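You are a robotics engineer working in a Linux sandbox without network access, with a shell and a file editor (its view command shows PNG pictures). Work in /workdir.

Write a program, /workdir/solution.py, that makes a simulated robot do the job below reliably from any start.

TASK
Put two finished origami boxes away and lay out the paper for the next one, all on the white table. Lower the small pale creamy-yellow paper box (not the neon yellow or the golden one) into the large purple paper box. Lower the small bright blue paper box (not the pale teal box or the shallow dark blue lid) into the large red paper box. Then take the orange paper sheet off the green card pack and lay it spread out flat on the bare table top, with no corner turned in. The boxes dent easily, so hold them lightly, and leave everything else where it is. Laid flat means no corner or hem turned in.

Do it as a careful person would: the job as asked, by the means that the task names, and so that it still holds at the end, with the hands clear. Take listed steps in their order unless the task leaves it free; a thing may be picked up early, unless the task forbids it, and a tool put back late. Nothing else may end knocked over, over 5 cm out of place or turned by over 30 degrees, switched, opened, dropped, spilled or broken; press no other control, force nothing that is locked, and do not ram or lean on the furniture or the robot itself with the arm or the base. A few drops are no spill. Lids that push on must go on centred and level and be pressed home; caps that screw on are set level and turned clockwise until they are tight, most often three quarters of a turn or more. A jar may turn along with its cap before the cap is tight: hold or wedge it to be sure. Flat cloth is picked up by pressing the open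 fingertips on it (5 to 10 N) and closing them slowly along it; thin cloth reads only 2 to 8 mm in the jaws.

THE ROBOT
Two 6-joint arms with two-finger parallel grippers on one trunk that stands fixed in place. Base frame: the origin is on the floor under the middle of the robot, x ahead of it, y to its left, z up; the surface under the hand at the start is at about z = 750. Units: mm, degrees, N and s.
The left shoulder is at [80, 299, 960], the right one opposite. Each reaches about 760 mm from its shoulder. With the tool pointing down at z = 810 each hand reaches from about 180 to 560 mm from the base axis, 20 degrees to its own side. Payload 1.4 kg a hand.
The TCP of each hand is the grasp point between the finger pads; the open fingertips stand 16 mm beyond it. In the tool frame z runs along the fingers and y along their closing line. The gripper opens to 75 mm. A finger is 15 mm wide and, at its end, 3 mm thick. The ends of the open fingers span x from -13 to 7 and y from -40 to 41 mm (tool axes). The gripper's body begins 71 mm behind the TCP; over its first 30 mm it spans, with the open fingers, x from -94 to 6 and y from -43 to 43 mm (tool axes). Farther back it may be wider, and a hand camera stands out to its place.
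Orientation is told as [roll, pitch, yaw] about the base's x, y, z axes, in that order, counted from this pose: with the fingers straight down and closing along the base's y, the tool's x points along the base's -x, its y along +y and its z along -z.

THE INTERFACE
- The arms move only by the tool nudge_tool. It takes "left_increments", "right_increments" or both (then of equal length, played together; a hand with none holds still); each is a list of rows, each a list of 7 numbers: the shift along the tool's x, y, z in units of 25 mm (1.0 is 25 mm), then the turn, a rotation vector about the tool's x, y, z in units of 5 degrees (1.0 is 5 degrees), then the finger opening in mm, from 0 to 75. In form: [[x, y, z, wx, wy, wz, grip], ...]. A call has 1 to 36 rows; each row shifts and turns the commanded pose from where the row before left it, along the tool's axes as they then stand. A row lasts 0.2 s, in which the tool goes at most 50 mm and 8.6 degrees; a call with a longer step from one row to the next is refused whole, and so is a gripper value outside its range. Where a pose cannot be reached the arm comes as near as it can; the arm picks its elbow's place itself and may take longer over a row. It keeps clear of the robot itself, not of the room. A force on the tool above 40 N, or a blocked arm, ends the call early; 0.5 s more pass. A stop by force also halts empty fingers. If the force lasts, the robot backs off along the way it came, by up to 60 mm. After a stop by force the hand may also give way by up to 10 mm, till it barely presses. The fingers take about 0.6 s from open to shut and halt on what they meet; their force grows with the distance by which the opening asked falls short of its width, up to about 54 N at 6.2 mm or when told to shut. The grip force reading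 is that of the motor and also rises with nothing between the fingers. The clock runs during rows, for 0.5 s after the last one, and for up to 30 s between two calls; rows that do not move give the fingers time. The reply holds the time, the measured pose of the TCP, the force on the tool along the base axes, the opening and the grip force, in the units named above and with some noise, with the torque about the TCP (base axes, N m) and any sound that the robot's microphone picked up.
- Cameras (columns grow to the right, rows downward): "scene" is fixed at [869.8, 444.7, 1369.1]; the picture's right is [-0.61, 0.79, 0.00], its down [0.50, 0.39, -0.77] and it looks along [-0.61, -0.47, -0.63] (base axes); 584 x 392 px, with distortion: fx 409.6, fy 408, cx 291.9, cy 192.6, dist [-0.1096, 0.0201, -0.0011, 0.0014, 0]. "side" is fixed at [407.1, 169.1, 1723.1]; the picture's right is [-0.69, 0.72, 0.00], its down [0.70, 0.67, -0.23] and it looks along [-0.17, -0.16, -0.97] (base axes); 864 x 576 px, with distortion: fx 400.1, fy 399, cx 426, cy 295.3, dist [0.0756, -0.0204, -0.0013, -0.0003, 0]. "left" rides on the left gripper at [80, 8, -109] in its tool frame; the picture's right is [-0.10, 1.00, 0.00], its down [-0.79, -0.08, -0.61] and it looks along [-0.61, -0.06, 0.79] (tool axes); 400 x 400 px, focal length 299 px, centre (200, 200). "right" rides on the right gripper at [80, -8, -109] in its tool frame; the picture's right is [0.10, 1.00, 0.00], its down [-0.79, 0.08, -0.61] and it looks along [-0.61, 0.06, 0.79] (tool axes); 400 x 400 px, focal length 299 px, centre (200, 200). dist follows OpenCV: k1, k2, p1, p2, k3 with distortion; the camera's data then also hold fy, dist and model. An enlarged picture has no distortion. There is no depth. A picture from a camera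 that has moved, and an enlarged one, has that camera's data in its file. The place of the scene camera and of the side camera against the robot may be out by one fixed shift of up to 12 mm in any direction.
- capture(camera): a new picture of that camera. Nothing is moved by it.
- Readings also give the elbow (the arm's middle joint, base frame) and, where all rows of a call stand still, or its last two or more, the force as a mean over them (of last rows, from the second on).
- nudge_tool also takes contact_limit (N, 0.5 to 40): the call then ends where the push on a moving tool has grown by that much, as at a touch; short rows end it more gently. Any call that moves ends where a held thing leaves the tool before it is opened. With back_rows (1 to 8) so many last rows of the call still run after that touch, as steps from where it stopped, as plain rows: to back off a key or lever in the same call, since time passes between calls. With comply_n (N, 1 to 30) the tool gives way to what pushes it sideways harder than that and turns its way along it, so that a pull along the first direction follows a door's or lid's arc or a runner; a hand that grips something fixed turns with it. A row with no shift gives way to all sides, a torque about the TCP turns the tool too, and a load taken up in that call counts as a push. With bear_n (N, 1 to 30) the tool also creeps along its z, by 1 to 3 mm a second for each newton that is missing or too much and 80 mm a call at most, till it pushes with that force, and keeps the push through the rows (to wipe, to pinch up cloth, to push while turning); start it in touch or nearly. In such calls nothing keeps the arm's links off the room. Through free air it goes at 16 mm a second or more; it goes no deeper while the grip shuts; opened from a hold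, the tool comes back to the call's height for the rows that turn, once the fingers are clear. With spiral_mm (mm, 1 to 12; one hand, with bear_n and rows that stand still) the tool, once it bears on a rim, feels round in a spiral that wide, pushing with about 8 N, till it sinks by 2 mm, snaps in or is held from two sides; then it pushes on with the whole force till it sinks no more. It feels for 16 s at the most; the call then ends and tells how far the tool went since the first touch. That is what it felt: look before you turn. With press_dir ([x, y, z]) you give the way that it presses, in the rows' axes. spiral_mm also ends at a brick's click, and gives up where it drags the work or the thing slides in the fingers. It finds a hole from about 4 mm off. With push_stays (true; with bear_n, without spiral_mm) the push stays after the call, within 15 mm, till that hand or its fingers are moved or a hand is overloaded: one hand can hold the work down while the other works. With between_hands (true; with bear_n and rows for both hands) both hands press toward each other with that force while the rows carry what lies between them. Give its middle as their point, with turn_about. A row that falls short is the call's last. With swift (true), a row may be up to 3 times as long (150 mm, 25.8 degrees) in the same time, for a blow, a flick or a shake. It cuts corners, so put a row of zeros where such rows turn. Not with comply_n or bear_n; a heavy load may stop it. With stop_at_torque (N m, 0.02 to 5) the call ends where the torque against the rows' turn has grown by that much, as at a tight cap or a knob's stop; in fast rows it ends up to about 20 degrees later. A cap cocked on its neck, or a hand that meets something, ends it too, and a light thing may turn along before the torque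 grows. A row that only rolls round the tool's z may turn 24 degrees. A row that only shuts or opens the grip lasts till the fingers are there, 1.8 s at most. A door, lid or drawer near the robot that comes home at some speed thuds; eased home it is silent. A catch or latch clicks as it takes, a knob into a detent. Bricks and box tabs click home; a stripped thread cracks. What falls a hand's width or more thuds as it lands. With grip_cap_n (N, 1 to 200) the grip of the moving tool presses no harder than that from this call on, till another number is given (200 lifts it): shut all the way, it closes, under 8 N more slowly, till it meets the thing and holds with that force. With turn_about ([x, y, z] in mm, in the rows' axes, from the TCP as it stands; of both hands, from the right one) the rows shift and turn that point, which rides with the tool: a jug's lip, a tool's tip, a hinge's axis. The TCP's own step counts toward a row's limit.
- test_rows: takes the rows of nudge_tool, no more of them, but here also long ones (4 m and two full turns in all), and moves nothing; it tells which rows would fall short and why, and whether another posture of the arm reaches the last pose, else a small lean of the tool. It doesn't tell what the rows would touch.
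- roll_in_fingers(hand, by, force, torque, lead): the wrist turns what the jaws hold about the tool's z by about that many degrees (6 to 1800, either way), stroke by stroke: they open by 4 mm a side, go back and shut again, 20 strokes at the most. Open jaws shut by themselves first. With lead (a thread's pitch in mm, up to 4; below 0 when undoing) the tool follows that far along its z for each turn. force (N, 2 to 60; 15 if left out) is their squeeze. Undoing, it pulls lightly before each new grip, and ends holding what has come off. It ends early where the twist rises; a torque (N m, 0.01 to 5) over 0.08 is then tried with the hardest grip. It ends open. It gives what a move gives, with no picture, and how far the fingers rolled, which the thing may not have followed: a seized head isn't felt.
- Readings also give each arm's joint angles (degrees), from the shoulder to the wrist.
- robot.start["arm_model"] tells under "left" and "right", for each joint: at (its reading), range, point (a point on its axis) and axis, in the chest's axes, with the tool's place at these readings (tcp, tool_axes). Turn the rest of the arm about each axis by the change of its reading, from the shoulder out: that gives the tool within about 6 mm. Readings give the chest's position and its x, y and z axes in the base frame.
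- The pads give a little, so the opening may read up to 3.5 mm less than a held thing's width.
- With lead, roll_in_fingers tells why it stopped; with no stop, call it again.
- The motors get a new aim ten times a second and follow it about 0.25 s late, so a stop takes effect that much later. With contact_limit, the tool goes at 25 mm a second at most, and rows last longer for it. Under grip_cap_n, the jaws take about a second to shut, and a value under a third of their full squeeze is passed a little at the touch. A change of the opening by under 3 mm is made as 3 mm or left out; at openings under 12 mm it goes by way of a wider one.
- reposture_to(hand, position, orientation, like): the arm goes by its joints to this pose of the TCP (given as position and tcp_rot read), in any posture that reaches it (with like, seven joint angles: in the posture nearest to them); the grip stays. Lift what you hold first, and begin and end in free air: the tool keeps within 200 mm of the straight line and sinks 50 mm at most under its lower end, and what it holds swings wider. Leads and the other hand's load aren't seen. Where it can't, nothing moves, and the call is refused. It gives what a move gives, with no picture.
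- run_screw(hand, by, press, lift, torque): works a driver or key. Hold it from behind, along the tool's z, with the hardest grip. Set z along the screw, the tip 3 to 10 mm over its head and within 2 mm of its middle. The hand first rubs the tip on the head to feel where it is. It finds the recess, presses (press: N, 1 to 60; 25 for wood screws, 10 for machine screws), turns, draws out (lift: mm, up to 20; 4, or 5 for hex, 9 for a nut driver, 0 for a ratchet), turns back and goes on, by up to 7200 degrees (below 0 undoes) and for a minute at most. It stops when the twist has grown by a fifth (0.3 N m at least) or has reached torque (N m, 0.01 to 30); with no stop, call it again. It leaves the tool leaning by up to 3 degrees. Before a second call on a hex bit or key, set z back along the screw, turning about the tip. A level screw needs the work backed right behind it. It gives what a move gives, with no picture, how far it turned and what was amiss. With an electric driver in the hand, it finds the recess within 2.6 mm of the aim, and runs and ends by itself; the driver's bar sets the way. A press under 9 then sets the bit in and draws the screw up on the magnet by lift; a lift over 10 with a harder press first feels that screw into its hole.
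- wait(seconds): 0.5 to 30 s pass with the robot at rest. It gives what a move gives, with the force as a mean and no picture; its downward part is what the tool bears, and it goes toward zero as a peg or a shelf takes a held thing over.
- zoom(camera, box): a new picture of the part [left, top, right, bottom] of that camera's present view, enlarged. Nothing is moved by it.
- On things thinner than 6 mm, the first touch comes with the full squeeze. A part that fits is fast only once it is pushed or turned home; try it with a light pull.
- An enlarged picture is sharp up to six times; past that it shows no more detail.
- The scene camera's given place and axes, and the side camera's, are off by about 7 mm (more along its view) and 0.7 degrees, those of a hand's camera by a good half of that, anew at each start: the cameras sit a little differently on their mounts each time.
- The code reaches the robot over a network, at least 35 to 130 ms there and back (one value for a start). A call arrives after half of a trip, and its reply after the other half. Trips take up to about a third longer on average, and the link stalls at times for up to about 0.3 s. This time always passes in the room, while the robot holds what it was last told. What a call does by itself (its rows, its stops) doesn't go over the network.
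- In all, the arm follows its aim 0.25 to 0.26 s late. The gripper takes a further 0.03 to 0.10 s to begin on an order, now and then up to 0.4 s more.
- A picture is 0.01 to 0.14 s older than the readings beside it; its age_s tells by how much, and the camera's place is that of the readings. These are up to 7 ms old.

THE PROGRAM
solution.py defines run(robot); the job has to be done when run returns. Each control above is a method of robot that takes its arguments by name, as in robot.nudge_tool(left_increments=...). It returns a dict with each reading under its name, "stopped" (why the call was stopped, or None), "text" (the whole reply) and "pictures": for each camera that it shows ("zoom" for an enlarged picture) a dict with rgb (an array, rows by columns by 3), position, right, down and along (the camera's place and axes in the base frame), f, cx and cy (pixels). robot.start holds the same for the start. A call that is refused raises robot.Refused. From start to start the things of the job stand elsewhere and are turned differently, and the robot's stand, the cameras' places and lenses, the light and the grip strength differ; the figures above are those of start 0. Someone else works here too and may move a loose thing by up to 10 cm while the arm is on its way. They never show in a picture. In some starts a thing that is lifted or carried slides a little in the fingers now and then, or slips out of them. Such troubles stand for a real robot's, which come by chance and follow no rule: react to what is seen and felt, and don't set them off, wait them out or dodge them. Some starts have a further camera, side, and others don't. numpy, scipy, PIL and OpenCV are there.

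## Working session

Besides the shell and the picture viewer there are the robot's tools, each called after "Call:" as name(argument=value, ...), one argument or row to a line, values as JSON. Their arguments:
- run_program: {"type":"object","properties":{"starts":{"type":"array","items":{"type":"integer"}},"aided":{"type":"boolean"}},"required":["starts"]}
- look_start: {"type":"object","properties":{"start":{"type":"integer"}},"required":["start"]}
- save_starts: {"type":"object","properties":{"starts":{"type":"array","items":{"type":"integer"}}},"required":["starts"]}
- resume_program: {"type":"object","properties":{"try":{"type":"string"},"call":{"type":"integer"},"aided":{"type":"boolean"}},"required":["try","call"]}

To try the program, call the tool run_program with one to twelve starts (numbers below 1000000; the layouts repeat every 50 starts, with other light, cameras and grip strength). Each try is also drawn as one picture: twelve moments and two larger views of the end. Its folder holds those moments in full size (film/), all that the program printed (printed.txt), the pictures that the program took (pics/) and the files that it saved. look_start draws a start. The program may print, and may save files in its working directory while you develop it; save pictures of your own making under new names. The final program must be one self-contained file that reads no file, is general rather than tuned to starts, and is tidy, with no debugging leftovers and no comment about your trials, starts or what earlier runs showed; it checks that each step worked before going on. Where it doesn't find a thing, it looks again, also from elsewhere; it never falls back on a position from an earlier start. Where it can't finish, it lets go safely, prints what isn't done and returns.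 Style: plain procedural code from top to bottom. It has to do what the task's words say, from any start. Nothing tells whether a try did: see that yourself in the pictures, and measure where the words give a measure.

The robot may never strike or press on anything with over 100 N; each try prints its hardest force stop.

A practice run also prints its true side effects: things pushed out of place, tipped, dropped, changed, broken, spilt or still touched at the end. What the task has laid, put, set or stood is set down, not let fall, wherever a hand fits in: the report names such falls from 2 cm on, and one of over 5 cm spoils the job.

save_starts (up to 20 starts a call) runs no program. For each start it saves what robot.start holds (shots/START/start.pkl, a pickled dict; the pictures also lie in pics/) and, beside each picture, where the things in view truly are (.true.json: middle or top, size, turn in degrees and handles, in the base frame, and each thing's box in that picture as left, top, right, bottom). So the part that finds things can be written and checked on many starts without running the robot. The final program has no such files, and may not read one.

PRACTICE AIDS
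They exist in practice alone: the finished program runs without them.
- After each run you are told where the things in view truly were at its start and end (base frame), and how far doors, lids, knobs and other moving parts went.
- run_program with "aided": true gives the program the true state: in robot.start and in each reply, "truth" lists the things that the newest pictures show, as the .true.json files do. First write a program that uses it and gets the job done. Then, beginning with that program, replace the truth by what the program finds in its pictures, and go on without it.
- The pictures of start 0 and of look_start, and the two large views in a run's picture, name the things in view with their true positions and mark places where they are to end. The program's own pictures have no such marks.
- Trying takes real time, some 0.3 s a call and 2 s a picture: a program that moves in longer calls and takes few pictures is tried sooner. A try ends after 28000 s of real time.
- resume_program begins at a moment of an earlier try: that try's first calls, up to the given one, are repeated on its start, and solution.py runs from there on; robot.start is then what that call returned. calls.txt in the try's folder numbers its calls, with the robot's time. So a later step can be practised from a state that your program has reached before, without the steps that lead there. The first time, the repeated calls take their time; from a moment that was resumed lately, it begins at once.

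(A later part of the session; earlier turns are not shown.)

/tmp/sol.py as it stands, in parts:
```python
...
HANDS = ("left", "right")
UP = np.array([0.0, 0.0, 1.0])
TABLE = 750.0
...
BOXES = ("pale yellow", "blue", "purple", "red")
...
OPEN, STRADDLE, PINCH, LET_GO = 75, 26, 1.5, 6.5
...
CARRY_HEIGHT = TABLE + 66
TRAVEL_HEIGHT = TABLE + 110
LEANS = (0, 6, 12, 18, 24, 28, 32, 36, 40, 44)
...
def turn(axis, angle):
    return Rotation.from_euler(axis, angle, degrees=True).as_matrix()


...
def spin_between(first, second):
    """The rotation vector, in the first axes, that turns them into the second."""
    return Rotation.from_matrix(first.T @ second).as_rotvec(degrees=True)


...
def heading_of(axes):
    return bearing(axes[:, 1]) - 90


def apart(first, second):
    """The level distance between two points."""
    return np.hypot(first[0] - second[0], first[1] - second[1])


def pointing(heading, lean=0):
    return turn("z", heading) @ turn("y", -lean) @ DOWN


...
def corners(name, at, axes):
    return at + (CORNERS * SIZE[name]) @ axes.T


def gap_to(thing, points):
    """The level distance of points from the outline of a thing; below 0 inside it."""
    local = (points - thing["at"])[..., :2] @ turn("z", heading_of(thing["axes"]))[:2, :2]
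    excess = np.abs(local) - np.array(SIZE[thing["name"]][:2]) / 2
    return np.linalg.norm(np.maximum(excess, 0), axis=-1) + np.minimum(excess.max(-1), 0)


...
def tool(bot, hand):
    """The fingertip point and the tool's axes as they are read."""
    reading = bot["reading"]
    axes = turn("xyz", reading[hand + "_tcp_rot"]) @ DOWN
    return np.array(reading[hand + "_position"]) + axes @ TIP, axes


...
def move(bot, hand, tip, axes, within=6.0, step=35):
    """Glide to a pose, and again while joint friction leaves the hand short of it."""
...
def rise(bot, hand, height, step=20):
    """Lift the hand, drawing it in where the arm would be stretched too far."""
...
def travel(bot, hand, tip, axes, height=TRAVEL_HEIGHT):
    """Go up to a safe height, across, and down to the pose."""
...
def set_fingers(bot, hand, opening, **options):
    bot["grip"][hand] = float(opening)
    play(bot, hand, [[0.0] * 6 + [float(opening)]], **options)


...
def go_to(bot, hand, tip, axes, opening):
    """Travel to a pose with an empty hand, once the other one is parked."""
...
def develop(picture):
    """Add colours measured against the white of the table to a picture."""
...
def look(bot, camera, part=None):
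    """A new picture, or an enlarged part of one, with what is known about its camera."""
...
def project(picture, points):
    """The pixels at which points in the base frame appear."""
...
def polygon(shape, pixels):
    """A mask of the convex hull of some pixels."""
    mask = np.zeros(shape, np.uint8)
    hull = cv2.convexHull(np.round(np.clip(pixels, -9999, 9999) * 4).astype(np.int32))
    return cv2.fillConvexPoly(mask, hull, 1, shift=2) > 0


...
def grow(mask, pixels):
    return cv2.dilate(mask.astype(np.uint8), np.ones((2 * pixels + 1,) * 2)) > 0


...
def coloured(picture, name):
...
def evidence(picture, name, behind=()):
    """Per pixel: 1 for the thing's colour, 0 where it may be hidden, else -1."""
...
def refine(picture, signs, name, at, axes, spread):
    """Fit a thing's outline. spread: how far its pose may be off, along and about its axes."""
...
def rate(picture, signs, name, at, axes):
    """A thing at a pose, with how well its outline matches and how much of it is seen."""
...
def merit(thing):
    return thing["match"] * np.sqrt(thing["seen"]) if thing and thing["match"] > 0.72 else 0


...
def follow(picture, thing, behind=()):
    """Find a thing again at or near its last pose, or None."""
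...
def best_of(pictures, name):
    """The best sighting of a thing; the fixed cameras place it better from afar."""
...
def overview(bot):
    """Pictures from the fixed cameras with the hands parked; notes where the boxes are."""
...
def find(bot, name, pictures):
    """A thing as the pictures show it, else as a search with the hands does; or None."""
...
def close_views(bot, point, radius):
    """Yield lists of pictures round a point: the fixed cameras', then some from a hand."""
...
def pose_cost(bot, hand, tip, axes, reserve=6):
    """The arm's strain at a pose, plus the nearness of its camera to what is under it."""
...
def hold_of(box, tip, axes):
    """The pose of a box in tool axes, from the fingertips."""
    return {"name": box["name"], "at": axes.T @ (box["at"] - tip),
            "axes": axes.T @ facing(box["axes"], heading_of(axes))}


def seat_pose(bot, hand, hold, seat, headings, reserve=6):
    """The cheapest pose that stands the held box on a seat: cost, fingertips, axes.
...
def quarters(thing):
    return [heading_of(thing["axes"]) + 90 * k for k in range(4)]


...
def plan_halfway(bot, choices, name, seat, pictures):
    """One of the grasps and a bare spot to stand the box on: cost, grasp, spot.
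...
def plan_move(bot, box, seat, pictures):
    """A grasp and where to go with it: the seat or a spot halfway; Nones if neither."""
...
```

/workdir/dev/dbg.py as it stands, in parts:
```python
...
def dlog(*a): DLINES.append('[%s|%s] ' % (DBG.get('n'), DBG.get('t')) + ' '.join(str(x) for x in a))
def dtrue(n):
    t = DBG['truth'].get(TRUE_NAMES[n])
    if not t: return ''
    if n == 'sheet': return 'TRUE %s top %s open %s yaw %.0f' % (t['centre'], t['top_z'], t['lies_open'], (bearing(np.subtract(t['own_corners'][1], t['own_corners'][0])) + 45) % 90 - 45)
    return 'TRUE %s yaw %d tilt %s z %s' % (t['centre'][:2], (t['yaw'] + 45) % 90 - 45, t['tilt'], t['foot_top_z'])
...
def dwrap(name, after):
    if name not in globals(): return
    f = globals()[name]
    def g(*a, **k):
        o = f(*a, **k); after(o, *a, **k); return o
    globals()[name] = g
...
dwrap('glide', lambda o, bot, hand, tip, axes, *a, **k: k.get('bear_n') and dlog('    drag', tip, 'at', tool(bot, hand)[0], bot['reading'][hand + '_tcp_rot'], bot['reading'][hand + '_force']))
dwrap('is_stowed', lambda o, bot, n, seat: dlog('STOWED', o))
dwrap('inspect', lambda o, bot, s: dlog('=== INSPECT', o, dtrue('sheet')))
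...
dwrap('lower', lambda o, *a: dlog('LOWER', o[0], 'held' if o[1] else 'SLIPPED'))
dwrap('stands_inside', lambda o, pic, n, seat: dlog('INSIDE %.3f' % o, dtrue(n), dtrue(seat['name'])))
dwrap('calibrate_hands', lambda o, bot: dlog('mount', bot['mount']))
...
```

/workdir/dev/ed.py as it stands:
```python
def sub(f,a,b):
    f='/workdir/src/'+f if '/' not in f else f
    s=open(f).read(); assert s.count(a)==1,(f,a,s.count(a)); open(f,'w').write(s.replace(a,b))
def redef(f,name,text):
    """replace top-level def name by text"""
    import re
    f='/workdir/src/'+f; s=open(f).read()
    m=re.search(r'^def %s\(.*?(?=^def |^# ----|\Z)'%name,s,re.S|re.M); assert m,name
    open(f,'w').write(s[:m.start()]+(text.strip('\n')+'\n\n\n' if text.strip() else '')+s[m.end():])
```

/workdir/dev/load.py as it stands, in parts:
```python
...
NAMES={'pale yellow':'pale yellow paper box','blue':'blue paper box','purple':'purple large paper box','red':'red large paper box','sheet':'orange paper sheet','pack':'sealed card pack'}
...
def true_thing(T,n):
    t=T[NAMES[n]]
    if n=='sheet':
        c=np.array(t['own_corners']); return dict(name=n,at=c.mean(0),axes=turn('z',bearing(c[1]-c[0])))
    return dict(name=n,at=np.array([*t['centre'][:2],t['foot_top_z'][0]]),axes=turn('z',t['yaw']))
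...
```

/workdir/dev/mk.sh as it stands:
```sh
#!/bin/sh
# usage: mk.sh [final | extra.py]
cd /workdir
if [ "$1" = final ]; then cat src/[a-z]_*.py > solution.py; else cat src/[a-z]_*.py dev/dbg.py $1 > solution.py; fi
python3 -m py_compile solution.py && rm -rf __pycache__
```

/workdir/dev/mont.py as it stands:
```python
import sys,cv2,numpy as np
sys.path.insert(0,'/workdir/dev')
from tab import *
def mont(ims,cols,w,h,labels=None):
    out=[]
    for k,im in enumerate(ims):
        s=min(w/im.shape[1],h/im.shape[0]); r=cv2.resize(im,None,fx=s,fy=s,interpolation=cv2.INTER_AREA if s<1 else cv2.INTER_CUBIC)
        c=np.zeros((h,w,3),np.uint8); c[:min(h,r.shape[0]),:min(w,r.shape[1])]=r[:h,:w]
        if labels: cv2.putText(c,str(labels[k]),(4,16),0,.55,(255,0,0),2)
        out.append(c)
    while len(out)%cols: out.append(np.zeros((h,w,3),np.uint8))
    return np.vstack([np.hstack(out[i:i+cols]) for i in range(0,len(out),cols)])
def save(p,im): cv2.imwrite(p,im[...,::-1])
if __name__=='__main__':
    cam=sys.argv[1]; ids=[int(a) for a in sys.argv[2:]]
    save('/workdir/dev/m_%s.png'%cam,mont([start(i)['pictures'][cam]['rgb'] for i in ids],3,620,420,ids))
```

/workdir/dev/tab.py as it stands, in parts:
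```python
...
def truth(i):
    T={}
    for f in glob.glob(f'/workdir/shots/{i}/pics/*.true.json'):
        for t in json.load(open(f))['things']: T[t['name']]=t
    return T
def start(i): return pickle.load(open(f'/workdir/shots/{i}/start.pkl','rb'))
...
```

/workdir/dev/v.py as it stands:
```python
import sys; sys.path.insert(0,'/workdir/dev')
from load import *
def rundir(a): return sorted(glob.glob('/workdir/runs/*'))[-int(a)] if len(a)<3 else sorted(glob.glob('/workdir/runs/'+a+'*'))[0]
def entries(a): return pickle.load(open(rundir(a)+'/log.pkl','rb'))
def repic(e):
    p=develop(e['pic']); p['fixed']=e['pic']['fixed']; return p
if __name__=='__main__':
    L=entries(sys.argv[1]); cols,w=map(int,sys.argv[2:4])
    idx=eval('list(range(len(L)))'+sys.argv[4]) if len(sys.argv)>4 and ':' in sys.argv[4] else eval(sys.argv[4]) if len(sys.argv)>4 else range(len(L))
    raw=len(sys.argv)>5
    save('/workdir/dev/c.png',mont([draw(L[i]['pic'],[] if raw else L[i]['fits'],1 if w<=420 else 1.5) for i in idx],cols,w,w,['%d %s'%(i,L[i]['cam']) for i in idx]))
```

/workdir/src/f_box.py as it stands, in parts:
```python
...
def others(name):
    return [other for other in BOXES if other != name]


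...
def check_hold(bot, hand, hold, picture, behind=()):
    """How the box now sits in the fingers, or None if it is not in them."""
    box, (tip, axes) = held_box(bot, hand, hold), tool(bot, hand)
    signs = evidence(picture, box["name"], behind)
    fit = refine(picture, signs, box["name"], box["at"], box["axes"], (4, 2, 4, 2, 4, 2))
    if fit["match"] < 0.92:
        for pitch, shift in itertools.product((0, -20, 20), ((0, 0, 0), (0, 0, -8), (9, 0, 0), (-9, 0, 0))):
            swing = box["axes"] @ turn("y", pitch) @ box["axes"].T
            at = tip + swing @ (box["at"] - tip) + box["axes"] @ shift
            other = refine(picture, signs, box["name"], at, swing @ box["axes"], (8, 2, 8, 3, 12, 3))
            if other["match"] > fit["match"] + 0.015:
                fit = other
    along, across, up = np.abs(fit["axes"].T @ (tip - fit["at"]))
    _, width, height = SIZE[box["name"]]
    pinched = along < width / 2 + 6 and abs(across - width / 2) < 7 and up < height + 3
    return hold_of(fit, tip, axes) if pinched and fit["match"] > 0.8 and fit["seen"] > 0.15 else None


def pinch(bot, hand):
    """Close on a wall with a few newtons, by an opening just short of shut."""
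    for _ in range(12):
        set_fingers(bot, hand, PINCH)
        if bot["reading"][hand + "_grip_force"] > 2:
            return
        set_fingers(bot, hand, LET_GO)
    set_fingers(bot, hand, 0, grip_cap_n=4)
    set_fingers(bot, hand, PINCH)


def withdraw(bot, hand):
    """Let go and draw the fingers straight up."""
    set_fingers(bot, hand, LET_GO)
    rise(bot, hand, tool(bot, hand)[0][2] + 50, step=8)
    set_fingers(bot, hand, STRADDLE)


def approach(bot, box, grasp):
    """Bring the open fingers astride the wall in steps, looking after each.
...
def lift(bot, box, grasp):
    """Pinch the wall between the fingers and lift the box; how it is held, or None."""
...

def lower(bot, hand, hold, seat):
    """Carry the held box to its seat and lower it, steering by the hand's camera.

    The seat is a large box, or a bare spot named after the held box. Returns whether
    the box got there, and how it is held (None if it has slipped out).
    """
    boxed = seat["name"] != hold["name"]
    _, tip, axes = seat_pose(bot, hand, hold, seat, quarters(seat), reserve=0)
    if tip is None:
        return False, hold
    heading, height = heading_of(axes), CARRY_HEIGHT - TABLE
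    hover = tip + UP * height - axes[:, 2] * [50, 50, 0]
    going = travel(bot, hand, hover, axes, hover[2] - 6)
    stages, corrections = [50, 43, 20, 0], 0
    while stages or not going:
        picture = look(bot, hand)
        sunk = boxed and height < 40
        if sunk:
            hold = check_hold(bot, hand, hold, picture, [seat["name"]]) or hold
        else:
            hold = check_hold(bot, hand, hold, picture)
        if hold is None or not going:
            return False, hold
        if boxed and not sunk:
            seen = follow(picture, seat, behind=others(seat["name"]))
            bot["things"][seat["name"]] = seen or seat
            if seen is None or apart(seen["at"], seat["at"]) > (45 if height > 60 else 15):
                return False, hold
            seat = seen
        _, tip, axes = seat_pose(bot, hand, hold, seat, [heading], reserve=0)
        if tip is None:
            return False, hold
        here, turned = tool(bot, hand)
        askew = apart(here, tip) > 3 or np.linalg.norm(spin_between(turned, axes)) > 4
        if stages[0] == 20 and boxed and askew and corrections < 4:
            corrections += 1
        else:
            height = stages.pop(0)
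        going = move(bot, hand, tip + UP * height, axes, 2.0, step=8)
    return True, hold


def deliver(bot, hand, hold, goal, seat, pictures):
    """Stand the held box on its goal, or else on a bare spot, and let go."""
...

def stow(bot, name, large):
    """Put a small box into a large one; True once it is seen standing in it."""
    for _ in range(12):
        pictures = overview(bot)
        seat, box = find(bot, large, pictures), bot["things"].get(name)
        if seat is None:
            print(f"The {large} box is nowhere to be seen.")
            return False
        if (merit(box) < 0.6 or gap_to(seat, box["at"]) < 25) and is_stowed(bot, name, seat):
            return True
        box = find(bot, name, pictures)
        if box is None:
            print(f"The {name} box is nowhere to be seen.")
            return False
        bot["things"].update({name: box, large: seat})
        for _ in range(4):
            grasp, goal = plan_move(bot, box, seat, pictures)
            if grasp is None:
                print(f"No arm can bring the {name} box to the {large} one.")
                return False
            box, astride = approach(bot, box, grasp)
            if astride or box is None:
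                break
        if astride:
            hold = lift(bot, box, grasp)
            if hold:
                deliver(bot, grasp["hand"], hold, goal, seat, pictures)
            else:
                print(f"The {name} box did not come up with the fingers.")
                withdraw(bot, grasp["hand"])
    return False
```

```bash
cd /workdir && grep -E "APPROACH" runs/031_start1027/dbg.txt; cat > dev/e11.py <<'EOF'
def dev_run(robot):
    for g in (1.5, 1.4, 1.3, 1.2, 1.1, 1.0, 0.8, 0.6):
        out = []
        for k in range(7):
            robot.nudge_tool(left_increments=[[0]*6+[6.5]])
            r = robot.nudge_tool(left_increments=[[0]*6+[g]])
            out.append('%.1f/%.1f' % (r['left_grip_width'], r['left_grip_force']))
        print(g, ' '.join(out))
EOF
sh dev/mk.sh dev/e11.py; for d in runs/02[89]* runs/031*; do echo $(basename $d) $(grep -E "fingers 1.5|LIFT" $d/dbg.txt | awk '{if ($2=="LIFT") printf "| "; else printf "%s ", $5}'); done
```

```text
[20|32.4] APPROACH True True
[81|108.7] APPROACH True True
[131|177.6] APPROACH True True
028_start159 0.5 0.1 0.1 0.0 0.0 0.0 0.1 2.1 | 0.0 0.2 0.0 1.4 0.0 0.3 0.1 0.1 0.1 0.7 0.0 2.9 |
028_start161 5.2 | 7.8 |
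028_start192 3.9 | 6.4 | 57.2 |
028_start196 0.0 1.1 3.1 | 5.2 | 0.0 1.1 2.2 |
029_start211 0.0 5.5 | 8.2 |
029_start213 0.2 0.1 1.3 5.4 | 0.0 2.7 |
029_start220 0.1 1.4 2.8 | 1.9 0.0 0.0 2.7 |
029_start221 0.0 2.1 | 2.8 |
029_start222 0.1 0.1 0.1 0.6 3.2 | 1.5 0.0 0.1 1.1 0.0 0.1 2.9 |
029_start224 0.0 0.0 0.1 0.0 1.2 0.0 2.3 | 1.7 4.6 |
029_start225 6.0 | 0.1 0.2 2.2 |
029_start236 0.0 0.1 1.2 3.6 | 53.7 |
031_start1026 2.8 | 0.1 0.0 0.0 1.2 0.2 3.4 |
031_start1027 1.7 0.1 0.4 0.0 0.1 0.1 0.1 0.2 2.0 0.3 1.6 0.0 0.0 | 0.5 0.6 0.4 0.6 0.1 0.2 1.3 0.0 0.2 0.4 0.9 1.4 0.1 | 1.5 0.0 0.1 0.1 0.0 3.5 |
031_start1028 3.4 | 2.3 |
031_start1029 0.1 0.0 3.2 | 2.0 0.1 1.1 1.7 3.9 |
031_start1030 3.6 | 3.9 |
031_start1031 0.9 1.0 3.6 | 7.2 | 0.0 3.4 |
031_start1032 0.3 3.6 | 0.1 2.3 |
031_start1033 4.5 | 6.2 |
031_start1034 0.1 0.0 0.5 1.9 0.0 0.0 0.0 0.1 2.8 | 2.6 |
031_start286 0.0 2.9 | 54.2 |
```

```bash
cd /workdir && for r in 028_start192 029_start236 031_start286; do grep -A12 -E "fingers 1.5 [0-9.]* 5[0-9]" runs/$r/dbg.txt | grep -E "fingers|hold" | cut -c1-90; done
```

```text
[99|167.6]     fingers 1.5 1.9 57.2
[101|170.7]   hold #33 tip in box [ -0.2 -26.8   8.7] pitch 19 F 56.9 blue [ 564.8 -237.  
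[104|177.2]   hold #34 tip in box [ -0.2 -27.8   8.5] pitch 19 F 57.1 blue [413.2 -49.1 82
[108|181.8]   hold #35 tip in box [ -0.4 -28.    8.4] pitch 19 F 57.0 blue [415.8 -23.3 80
[111|184.1]   hold #36 tip in box [ -0.6 -28.2   8.3] pitch 19 F 56.9 blue [416.8 -23.3 79
[62|82.1]     fingers 1.5 1.8 53.7
[65|86.6]   hold #21 tip in box [  1.1 -27.    9.4] pitch 27 F 53.6 blue [ 601.  -201.7  8
[67|91.5]   hold #22 tip in box [  0. -27.   9.] pitch 27 F 54.1 blue [335.9 -55.7 822.5] 
[70|95.0]   hold #23 tip in box [  0.6 -26.8   8.8] pitch 27 F 53.7 blue [342.2 -38.6 800.
[75|99.6]   hold #24 tip in box [  0.6 -27.    8.4] pitch 27 F 54.3 blue [345.  -39.8 791.
[67|82.7]     fingers 1.5 1.8 54.2
[70|87.1]   hold #21 tip in box [  2.6 -27.7   9.2] pitch 27 F 6.7 blue [ 601.4 -200.   82
[72|92.0]   hold #22 tip in box [  4.5 -26.6   8.2] pitch 31 F 6.3 blue [332.7 -55.1 824.6
[75|95.8]   hold #23 tip in box [  5.2 -26.4   8.3] pitch 31 F 6.0 blue [343.4 -40.1 799.9
[77|97.2]   hold #24 tip in box [  5.1 -26.4   8.3] pitch 31 F 6.1 blue [345.4 -41.2 793.3
```

Call:
resume_program(
  try="031_start1027",
  call=81,
  aided=false,
)

```text
start 1027: the program ran to its end; ended at 226 s after 112 calls; force stops 0; side effects: box blue is still touched; picture: runs/032_start1027/film.png
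truly, at the start (base frame, mm): pale yellow paper box middle [602.0, 231.0, 788.0], turned -65.0 degrees; purple large paper box middle [317.0, 256.0, 768.0], turned 110.0 degrees; blue paper box middle [566.0, 233.0, 763.0], turned -64.0 degrees; red large paper box middle [355.0, 107.0, 768.0], turned -31.0 degrees; orange paper sheet middle [360.0, -80.0, 763.0], its own corners [[280.0, -10.0, 763.0], [290.0, -160.0, 763.0], [440.0, -150.0, 763.0], [430.0, 0.0, 763.0]], 100% lying open; white craft table top [490.0, 0.0, 750.0], turned -90.0 degrees; sealed card pack middle [360.0, -80.0, 756.0], turned -90.0 degrees; coat button middle [530.0, 360.0, 752.0], turned -61.0 degrees; coat button middle [505.0, 420.0, 752.0], turned -24.0 degrees; coat button middle [490.0, 500.0, 752.0], turned -19.0 degrees; pale green paper sheet middle [570.0, 0.0, 751.0], its own corners [[498.0, 78.0, 752.0], [492.0, -72.0, 754.0], [641.0, -78.0, 750.0], [648.0, 72.0, 750.0]], 100% lying open; coat button middle [570.0, 410.0, 752.0], turned -77.0 degrees; coat button middle [540.0, 470.0, 752.0], turned -40.0 degrees; coat button middle [610.0, 360.0, 752.0], turned -3.0 degrees; neon yellow paper box middle [645.0, 212.0, 763.0], turned -62.0 degrees; coat button middle [600.0, 465.0, 752.0], turned -56.0 degrees
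truly, at the end (base frame, mm): pale yellow paper box middle [313.0, 253.0, 764.0], turned -159.0 degrees; purple large paper box middle [317.0, 256.0, 768.0], turned 110.0 degrees; blue paper box middle [564.0, 229.0, 763.0], turned -63.0 degrees; red large paper box middle [355.0, 107.0, 768.0], turned -31.0 degrees; orange paper sheet middle [360.0, -80.0, 763.0], its own corners [[280.0, -10.0, 763.0], [290.0, -160.0, 763.0], [440.0, -150.0, 763.0], [430.0, 0.0, 763.0]], 100% lying open; white craft table top [490.0, 0.0, 750.0], turned -90.0 degrees; neon yellow paper box middle [645.0, 212.0, 763.0], turned -62.0 degrees; coat button middle [530.0, 360.0, 752.0], turned -61.0 degrees; coat button middle [610.0, 360.0, 752.0], turned -3.0 degrees; coat button middle [570.0, 410.0, 752.0], turned -77.0 degrees; hot pink paper box middle [698.0, 109.0, 763.0], turned -107.0 degrees; coat button middle [505.0, 420.0, 752.0], turned -24.0 degrees; pale green paper sheet middle [570.0, 0.0, 751.0], its own corners [[498.0, 78.0, 752.0], [492.0, -72.0, 754.0], [641.0, -78.0, 750.0], [648.0, 72.0, 750.0]], 100% lying open; paper tape roll middle [700.0, 380.0, 757.0], turned -70.0 degrees; pale teal paper box middle [711.0, 62.0, 788.0], turned -48.0 degrees; coat button middle [540.0, 470.0, 752.0], turned -40.0 degrees
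1.5 1.5/0.0 1.2/0.7 1.2/1.1 1.8/0.2 1.8/0.1 1.2/0.6 1.8/0.0
1.4 0.5/30.5 1.0/14.3 0.8/26.8 1.0/12.3 0.8/26.6 1.0/12.6 0.8/26.8
1.3 1.0/12.1 0.8/26.2 1.0/12.7 0.8/26.6 1.0/12.4 0.8/26.4 1.0/12.6
1.2 0.8/26.6 1.0/12.2 0.8/26.1 1.0/12.6 0.8/26.9 1.0/13.3 0.8/26.6
1.1 1.0/12.5 0.8/26.1 1.0/12.5 0.8/27.1 1.0/11.9 0.8/26.2 1.0/12.0
1.0 0.8/27.1 0.5/30.5 1.0/13.2 0.8/27.5 0.5/55.9 0.8/19.0 0.8/29.6
0.8 1.0/12.4 0.8/26.3 1.0/12.6 0.8/25.9 1.0/12.3 0.8/26.8 0.5/56.0
0.6 1.0/18.8 0.8/29.2 1.0/12.9 0.8/26.6 1.0/12.5 0.8/26.5 1.0/11.7
```

```bash
cd /workdir && cat > dev/e11.py <<'EOF'
def dev_run(robot):
    f = lambda r: '%.1f/%.1f' % (r['left_grip_width'], r['left_grip_force'])
    for cap, first in ((4, 6.5), (4, 6.5), (4, 14), (2, 6.5), (2, 14), (6, 14), (1, 6.5)):
        robot.nudge_tool(left_increments=[[0]*6+[first]], grip_cap_n=cap)
        out = [f(robot.nudge_tool(left_increments=[[0]*6+[0]], grip_cap_n=cap))]
        for k in range(3): out.append(f(robot.wait(seconds=0.7)))
        for k in (-1, 1): out.append(f(robot.nudge_tool(left_increments=[[0,0,.05*k,0,0,0,0]]*3)))
        print(cap, first, ' '.join(out))
    for k in range(2):
        out = []
        robot.nudge_tool(left_increments=[[0]*6+[6.5]], grip_cap_n=4)
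        out.append(f(robot.nudge_tool(left_increments=[[0]*6+[1.5]])))
        out.append(f(robot.nudge_tool(left_increments=[[0]*6+[0]], grip_cap_n=4)))
        for k in range(3): out.append(f(robot.wait(seconds=0.7)))
        print('via 1.5', ' '.join(out))
EOF
sh dev/mk.sh dev/e11.py
```

```text
(no output)
```

Call:
resume_program(
  try="031_start1027",
  call=81,
  aided=false,
)

```text
start 1027: the program ran to its end; ended at 186 s after 61 calls; force stops 0; side effects: box blue is still touched; picture: runs/033_start1027/film.png
truly, at the start (base frame, mm): pale yellow paper box middle [602.0, 231.0, 788.0], turned -65.0 degrees; purple large paper box middle [317.0, 256.0, 768.0], turned 110.0 degrees; blue paper box middle [566.0, 233.0, 763.0], turned -64.0 degrees; red large paper box middle [355.0, 107.0, 768.0], turned -31.0 degrees; orange paper sheet middle [360.0, -80.0, 763.0], its own corners [[280.0, -10.0, 763.0], [290.0, -160.0, 763.0], [440.0, -150.0, 763.0], [430.0, 0.0, 763.0]], 100% lying open; white craft table top [490.0, 0.0, 750.0], turned -90.0 degrees; sealed card pack middle [360.0, -80.0, 756.0], turned -90.0 degrees; coat button middle [530.0, 360.0, 752.0], turned -61.0 degrees; coat button middle [505.0, 420.0, 752.0], turned -24.0 degrees; coat button middle [490.0, 500.0, 752.0], turned -19.0 degrees; pale green paper sheet middle [570.0, 0.0, 751.0], its own corners [[498.0, 78.0, 752.0], [492.0, -72.0, 754.0], [641.0, -78.0, 750.0], [648.0, 72.0, 750.0]], 100% lying open; coat button middle [570.0, 410.0, 752.0], turned -77.0 degrees; coat button middle [540.0, 470.0, 752.0], turned -40.0 degrees; coat button middle [610.0, 360.0, 752.0], turned -3.0 degrees; neon yellow paper box middle [645.0, 212.0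, 763.0], turned -62.0 degrees; coat button middle [600.0, 465.0, 752.0], turned -56.0 degrees
truly, at the end (base frame, mm): pale yellow paper box middle [313.0, 253.0, 764.0], turned -159.0 degrees; purple large paper box middle [317.0, 256.0, 768.0], turned 110.0 degrees; blue paper box middle [564.0, 229.0, 763.0], turned -63.0 degrees; red large paper box middle [355.0, 107.0, 768.0], turned -31.0 degrees; orange paper sheet middle [360.0, -80.0, 763.0], its own corners [[280.0, -10.0, 763.0], [290.0, -160.0, 763.0], [440.0, -150.0, 763.0], [430.0, 0.0, 763.0]], 100% lying open; white craft table top [490.0, 0.0, 750.0], turned -90.0 degrees; neon yellow paper box middle [645.0, 212.0, 763.0], turned -62.0 degrees; coat button middle [610.0, 360.0, 752.0], turned -3.0 degrees; coat button middle [570.0, 410.0, 752.0], turned -77.0 degrees; hot pink paper box middle [698.0, 109.0, 763.0], turned -107.0 degrees; coat button middle [505.0, 420.0, 752.0], turned -24.0 degrees; pale green paper sheet middle [570.0, 0.0, 751.0], its own corners [[498.0, 78.0, 752.0], [492.0, -72.0, 754.0], [641.0, -78.0, 750.0], [648.0, 72.0, 750.0]], 100% lying open; paper tape roll middle [700.0, 380.0, 757.0], turned -70.0 degrees; pale teal paper box middle [711.0, 62.0, 788.0], turned -48.0 degrees; coat button middle [540.0, 470.0, 752.0], turned -40.0 degrees; coat button middle [600.0, 465.0, 752.0], turned -56.0 degrees
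4 6.5 1.0/15.5 1.0/16.0 1.0/15.8 1.0/15.7 1.0/15.3 1.0/15.2
4 6.5 0.8/27.8 0.8/27.6 0.8/27.9 0.5/27.3 0.5/27.3 0.5/28.2
4 14 0.5/56.1 0.5/56.5 0.5/56.0 0.5/56.6 0.5/56.5 0.5/55.6
2 6.5 0.8/18.5 0.8/18.5 0.8/18.6 0.8/18.9 0.8/19.3 0.8/18.3
2 14 0.5/30.3 0.5/30.6 0.5/30.4 0.5/30.8 0.5/30.8 0.5/30.9
6 14 0.5/56.1 0.5/56.2 0.5/56.2 0.5/55.8 0.5/55.6 0.5/56.1
1 6.5 1.0/18.6 1.0/18.1 1.0/18.5 1.0/18.7 1.0/18.4 1.0/18.1
via 1.5 1.5/0.1 0.5/56.0 0.5/56.3 0.5/55.9 0.5/55.3
via 1.5 1.2/0.4 0.5/56.0 0.5/56.2 0.5/55.6 0.5/56.4
```

```bash
cd /workdir && cat > dev/t16.py <<'EOF'
# best false positives when the true thing is painted out
import sys,os; sys.path.insert(0,'/workdir/dev')
from load import *
worst={n:[] for n in BOXES+('sheet',)}
for d in sorted(os.listdir('/workdir/shots')):
    s=pickle.load(open(f'/workdir/shots/{d}/start.pkl','rb')); T=truth(int(d))
    for cam,p in s['pictures'].items():
        p=develop(p); p['fixed']=cam not in HANDS
        for n in worst:
            if NAMES[n] not in T: continue
            t=true_thing(T,n); q=dict(p)
            m=grow(polygon(p['hue'].shape,project(p,corners(n,t['at'],t['axes']))),14 if p['fixed'] else 45)
            q['saturation']=np.where(m,0,p['saturation']); q['value']=np.where(m,1,p['value']).astype(np.float32)
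            f=best_of([q],n)
            if merit(f)>0.2: worst[n].append((round(merit(f),2),d,cam,f['at'][:2].round().tolist(),round(apart(f['at'],t['at']))))
for n in worst: print(n,len(worst[n]),sorted(worst[n])[::-1][:4])
EOF
time python3 dev/t16.py
```

```text
pale yellow 2 [(np.float64(0.43), '53', 'right', [813.0, 44.0], 379), (np.float64(0.3), '22', 'left', [527.0, 663.0], 439)]
blue 0 []
purple 1 [(np.float64(0.41), '10', 'side', [577.0, -602.0], 1155)]
red 1 [(np.float64(0.43), '35', 'right', [932.0, -89.0], 463)]
sheet 0 []
real	1m0.553s
user	0m52.512s
sys	0m2.408s
```

```bash
cd /workdir && cat > /tmp/e4.py <<'EOF'
import sys; sys.path.insert(0,'/workdir/dev')
from ed import *
F='f_box.py'
sub(F,'''    return hold_of(fit, tip, axes) if pinched and fit["match"] > 0.8 and fit["seen"] > 0.15 else None
''','''    if pinched and fit["match"] > 0.8 and fit["seen"] > 0.15:
        return hold_of(fit, tip, axes)
    return hold if rate(picture, signs, box["name"], box["at"], box["axes"])["seen"] > 0.7 else None
''')
redef(F,'pinch','''def pinch(bot, hand):
    """Close on a wall with a few newtons, by an opening just short of shut.

    The fingers stop a little differently each time. The grip cap is the last resort,
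    as it is passed on so thin a wall.
    """
    for _ in range(24):
        set_fingers(bot, hand, PINCH)
        if 1.8 < bot["reading"][hand + "_grip_force"] < 12:
            return
        set_fingers(bot, hand, LET_GO)
    set_fingers(bot, hand, 0, grip_cap_n=2)
''')
redef(F,'lower','''def lower(bot, hand, hold, seat):
    """Carry the held box to its seat and lower it, steering by the hand's camera.

    The seat is a large box, or a bare spot named after the held box. Returns whether
    the box got there, and how it is held (None if it has slipped out).
    """
    boxed = seat["name"] != hold["name"]
    _, tip, axes = seat_pose(bot, hand, hold, seat, quarters(seat), reserve=0)
    if tip is None:
        return False, hold
    heading, height = heading_of(axes), CARRY_HEIGHT - TABLE
    hover = tip + UP * height - axes[:, 2] * [50, 50, 0]
    if not travel(bot, hand, hover, axes, hover[2] - 6):
        return False, check_hold(bot, hand, hold, look(bot, hand))
    stages, going, stops, corrections = [50, 43, 20, 0], True, 0, 0
    while stages or not going:
        picture = look(bot, hand)
        sunk = boxed and height < 40
        seen = check_hold(bot, hand, hold, picture, [seat["name"]] if sunk else [])
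        if seen is None and not (sunk and going):
            return False, None
        hold = seen or hold
        if boxed and not sunk:
            seen = follow(picture, seat, behind=others(seat["name"]))
            bot["things"][seat["name"]] = seen or seat
            if seen is None or apart(seen["at"], seat["at"]) > (45 if height > 60 else 15):
                return False, hold
            seat = seen
        cost, *pose = seat_pose(bot, hand, hold, seat, [heading], reserve=0)
        stops += not going
        if stops > 2 or (np.isinf(cost) and not sunk):
            return sunk, hold
        tip, axes = pose if np.isfinite(cost) else (tip, axes)
        here, turned = tool(bot, hand)
        askew = apart(here, tip) > 3 or np.linalg.norm(spin_between(turned, axes)) > 4
        if boxed and height == 43 and askew and corrections < 4:
            corrections += 1
        elif going:
            height = stages.pop(0)
        going = move(bot, hand, tip + UP * height, axes, 2.0, step=8)
    return True, hold
''')
redef(F,'deliver','''def deliver(bot, hand, hold, goal, origin, seat, pictures):
    """Stand the held box on its goal, or else on a bare spot or where it was, and let go."""
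    for attempt in range(7):
        seated, hold = lower(bot, hand, hold, goal)
        if seated or hold is None:
            break
        if goal["name"] == seat["name"] and attempt < 3:
            goal = bot["things"][seat["name"]]
            if attempt == 1:
                views = [look(bot, camera) for camera in bot["lens"]]
                goal = best_of(views, seat["name"]) or goal
        elif attempt < 5:
            grasp = {"hand": hand, "hold": hold, "cost": 0}
            goal = plan_halfway(bot, [grasp], hold["name"], seat, pictures)[2] or origin
        else:
            goal = origin
    if hold is None:
        print(f"The {origin['name']} box is no longer in the fingers.")
    withdraw(bot, hand)
''')
redef(F,'stands_inside','''def contents(picture, name, seat):
    """What a picture tells of a small box in a large one; None if it does not show that.

    Returns the share of the mouth that has its colour, and how far the picture speaks
    for its standing flat in there (below 0: against). Its outer walls take on the large
    box's tint, and a tilt hardly shows from above.
    """
    seat = follow(picture, seat, behind=others(seat["name"]))
    if seat is None or seat["seen"] < 0.25:
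        return None
    rim = corners(seat["name"], seat["at"], seat["axes"])[1::2]
    mouth = polygon(picture["hue"].shape, project(picture, rim))
    signs = evidence(picture, name)
    signs[(grow(~mouth, 2) | ~coloured(picture, seat["name"])) & (signs < 0)] = 0
    starts = [seat["at"] + seat["axes"] @ (x, y, 1) for x, y in itertools.product((-5, 5), repeat=2)]
    fits = [refine(picture, signs, name, at, seat["axes"], (4, 4, 1, 1, 1, 10)) for at in starts]
    match = max(min(fit["match"], 5 * fit["seen"]) for fit in fits)
    sight = picture["position"] - seat["at"]
    slant = np.linalg.norm(sight[:2]) / np.linalg.norm(sight)
    return (signs[mouth] > 0).mean(), max(match - 0.93, -0.1) * slant
''')
redef(F,'is_stowed','''def look_inside(bot, name, seat):
    """Whether a small box is in the large one, and stands flat; from more places if in doubt."""
    share, verdict = 0, 0
    for pictures in close_views(bot, seat["at"] + UP * 20, 110):
        reports = [report for picture in pictures if (report := contents(picture, name, seat))]
        share = max([share] + [report[0] for report in reports])
        verdict += sum(report[1] for report in reports)
        if reports and (share < 0.05 or verdict > 0.02):
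            break
    return share > 0.15, verdict > 0


def tap_down(bot, seat):
    """Reach into the middle of the large box, so that a box that leans in it slides flat."""
    poses = [(max(pose_cost(bot, hand, seat["at"] + UP * height, pointing(heading, lean))
                  for height in (12, 110)) + (lean / 30) ** 2, hand, heading, lean)
             for hand, heading, lean in itertools.product(HANDS, quarters(seat), LEANS)]
    cost, hand, heading, lean = min(poses)
    axes = pointing(heading, lean)
    if np.isfinite(cost) and go_to(bot, hand, seat["at"] + UP * 150 - axes[:, 2] * -40, axes, LET_GO):
        for height in (75, 62, 12):
            seat = follow(look(bot, hand), seat, behind=others(seat["name"]))
            if not (seat and move(bot, hand, seat["at"] + UP * height, axes, 4, step=6)):
                break
        rise(bot, hand, TRAVEL_HEIGHT, step=8)
''')
redef(F,'stow','''def stow(bot, name, large):
    """Put a small box into a large one; True once it is seen standing in it."""
    seat, taps = None, 0
    for _ in range(12):
        pictures = overview(bot)
        seen, box = bot["things"].get(large), bot["things"].get(name)
        unmoved = seat and seen and apart(seen["at"], seat["at"]) < 50
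        seat = seen if unmoved else find(bot, large, pictures)
        if seat is None:
            print(f"The {large} box is nowhere to be seen.")
            return False
        if merit(box) < 0.6 or gap_to(seat, box["at"]) < 45:
            inside, flat = look_inside(bot, name, seat)
            if inside and (flat or taps == 2):
                return flat
            if inside:
                tap_down(bot, seat)
                taps += 1
                continue
        box = find(bot, name, pictures)
        if box is None:
            print(f"The {name} box is nowhere to be seen.")
            return False
        bot["things"].update({name: box, large: seat})
        for _ in range(4):
            grasp, goal = plan_move(bot, box, seat, pictures)
            if grasp is None:
                print(f"No arm can bring the {name} box to the {large} one.")
                return False
            box, astride = approach(bot, box, grasp)
            if astride or box is None:
                break
        if astride:
            hold = lift(bot, box, grasp)
            if hold:
                deliver(bot, grasp["hand"], hold, goal, box, seat, pictures)
            else:
                print(f"The {name} box did not come up with the fingers.")
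                withdraw(bot, grasp["hand"])
    return False
''')
sub(F,'''seat["at"] + UP * 150 - axes[:, 2] * -40, axes, LET_GO)''','''seat["at"] + UP * 70 - axes[:, 2] * 40, axes, LET_GO)''')
D='/workdir/dev/dbg.py'
sub(D,"dwrap('is_stowed', lambda o, bot, n, seat: dlog('STOWED', o))","dwrap('look_inside', lambda o, bot, n, seat: dlog('STOWED', bool(o[0]), bool(o[1]), dtrue(n)))\ndwrap('tap_down', lambda o, bot, seat: dlog('=== TAP'))")
sub(D,"dwrap('stands_inside', lambda o, pic, n, seat: dlog('INSIDE %.3f' % o, dtrue(n), dtrue(seat['name'])))","dwrap('contents', lambda o, pic, n, seat: (dlog('INSIDE', o and '%.2f %.3f' % o), pic['entry'].update(inside=(n, seat))))")
EOF
python3 /tmp/e4.py && sh dev/mk.sh
cat > dev/t14.py <<'EOF'
# contents() over the logs
import sys,re; sys.path.insert(0,'/workdir/dev')
from v import *
for d in sorted(sum((glob.glob('/workdir/runs/'+a+'*') for a in sys.argv[1:]),[])):
    try: L=pickle.load(open(d+'/log.pkl','rb'))
    except Exception: continue
    lines=open(d+'/dbg.txt').read().split('\n'); todo=[]
    if any('inside' in e for e in L): todo=[(i,*e['inside']) for i,e in enumerate(L) if 'inside' in e]
    else:
        ids=[int(re.search(r'#(\d+)',a)[1]) for a,b in zip(lines,lines[1:]) if 'INSIDE' in b and '#' in a]
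        for k,i in enumerate(ids):
            if k+1<len(ids) and ids[k+1]==i: i-=1
            f=[f for f in L[i]['fits'] if f['name'] in ('purple','red')]
            if f: todo.append((i,{'purple':'pale yellow','red':'blue'}[f[-1]['name']],f[-1]))
    out=[]
    for i,n,seat in todo:
        r=contents(repic(L[i]),n,seat); t=L[i]['truth'].get(NAMES[n],{}).get('tilt','')
        out.append('%s%s:%s%s'%(n[0],L[i]['cam'][:2],r and '%d/%d'%(100*r[0],1000*r[1]),' T%s'%t if t not in ('',0) else ''))
    print(d.split('/')[-1],' '.join(out),flush=True)
EOF
python3 dev/t14.py 016 022 023 028 029 031
```

```text
016_start1 psc:46/59 psi:50/10 bsc:48/55 bsi:54/6
016_start11 psc:72/-72 T40 psi:50/7 T40 pri:57/-36 T40 pri:55/0 T40 psc:59/40 psi:48/22 bsc:57/53 bsi:53/8
022_start102 psc:51/49 psi:50/10 bsc:49/47 bsi:54/7
022_start107 psc:50/30 bsc:62/22 bsi:58/15
022_start109 psc:52/31 psi:49/9 bsc:57/42 bsi:56/11
022_start119 psc:52/31 psi:50/24 ple:50/52 pri:49/51 bsc:54/39 bsi:51/17
023_start104 psc:50/44 psi:49/4 bsc:62/38 bsi:60/9
023_start105 psc:49/37 psi:50/27 bsc:56/47 bsi:56/15
023_start109 psc:51/31 psi:49/8 psc:52/38 psi:49/16 bsc:54/41 bsi:55/11
023_start111 psc:56/40 psi:50/5 bsc:61/49 bsi:57/13
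023_start142 psc:52/43 psi:50/15 ple:50/54 ple:48/55 bsc:61/48 bsi:57/17
023_start146 psc:50/31 psi:39/3 psc:50/38 psi:50/10 bsc:58/34 bsi:57/3
028_start159 psc:49/48 psi:49/3 bsc:52/52 bsi:54/4
028_start161 psc:55/44 psi:49/8 bsc:59/52 bsi:52/2
028_start192 psc:51/29 psi:50/20 bsc:61/43
028_start196 psc:51/37 psi:50/12 ple:49/35 bsc:55/41 bsi:55/4
029_start211 psc:56/34 psi:50/17 bsc:59/48 bsi:56/11
029_start213 psc:51/42 psi:49/10 bsc:52/35 bsi:54/3
029_start220 psc:46/55 psi:50/6 bsc:62/47 bsi:51/4
029_start221 psc:44/58 psi:51/20 bsc:51/53 bsi:54/13
029_start222 psc:47/55 psi:50/15 bsc:60/35 bsi:53/4
029_start224 psc:55/27 psi:50/19 bsc:57/31 bsi:57/25
029_start225 psc:52/45 psi:51/22 bsc:57/44 bsi:54/18
029_start236 psc:57/49 psi:50/23 bsc:60/48 bsi:57/16
031_start1026 psc:49/15 psi:50/11 ple:49/22 bsc:56/29 bsi:None
031_start1027 psc:44/59 psi:50/18 bsc:48/56 bsi:54/8
031_start1028 psc:48/46 psi:51/32 bsc:59/41 bsi:61/21
031_start1029 psi:50/27 bsc:55/55 bsi:62/15
031_start1030 psc:43/55 psi:None bsc:47/50
031_start1031 psc:50/32 psi:49/-36 ple:49/25 ple:50/19 psc:49/31 psi:44/34 bsc:58/37 bsi:60/13
031_start1032 psc:49/47 psi:49/5 bsc:57/35 bsi:55/10
031_start1033 psc:51/25 psi:51/25 bsc:57/16 bsi:59/17
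031_start1034 psc:49/50 psi:48/0 bsc:55/35 bsi:51/20
031_start286 psc:54/50 psi:50/17 bsc:50/43 bsi:52/7
```

```bash
cd /workdir && cat > dev/e12.py <<'EOF'
_lower = lower
DROPS = {}
def lower(bot, hand, hold, seat):
    n = DROPS[hold['name']] = DROPS.get(hold['name'], 0) + 1
    if n > 2: return _lower(bot, hand, hold, seat)
    rng = np.random.default_rng(int(abs(seat['at'][0] * 1000 + seat['at'][1] * 77)) + n)
    _, tip, axes = seat_pose(bot, hand, hold, seat, quarters(seat), reserve=0)
    if tip is None: return _lower(bot, hand, hold, seat)
    hover = tip + UP * 66 - axes[:, 2] * [50, 50, 0]
    travel(bot, hand, hover, axes, hover[2] - 6)
    if seat['name'] != hold['name']: seat = follow(look(bot, hand), seat, behind=others(seat['name'])) or seat
    _, tip, axes = seat_pose(bot, hand, hold, seat, [heading_of(axes)], reserve=0)
    off = turn('z', rng.uniform(0, 360))[:, 0] * (rng.uniform(50, 75) if n == 1 else rng.uniform(12, 36))
    move(bot, hand, tip + UP * 60 + off, axes, 3)
    set_fingers(bot, hand, 12); bot['robot'].wait(seconds=1); look(bot, 'scene')
    dlog('=== DROP', hold['name'], off[:2], dtrue(hold['name']), dtrue(seat['name']))
    return False, None
def lay_sheet(bot): return True
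EOF
sh dev/mk.sh dev/e12.py
```

```text
(no output)
```

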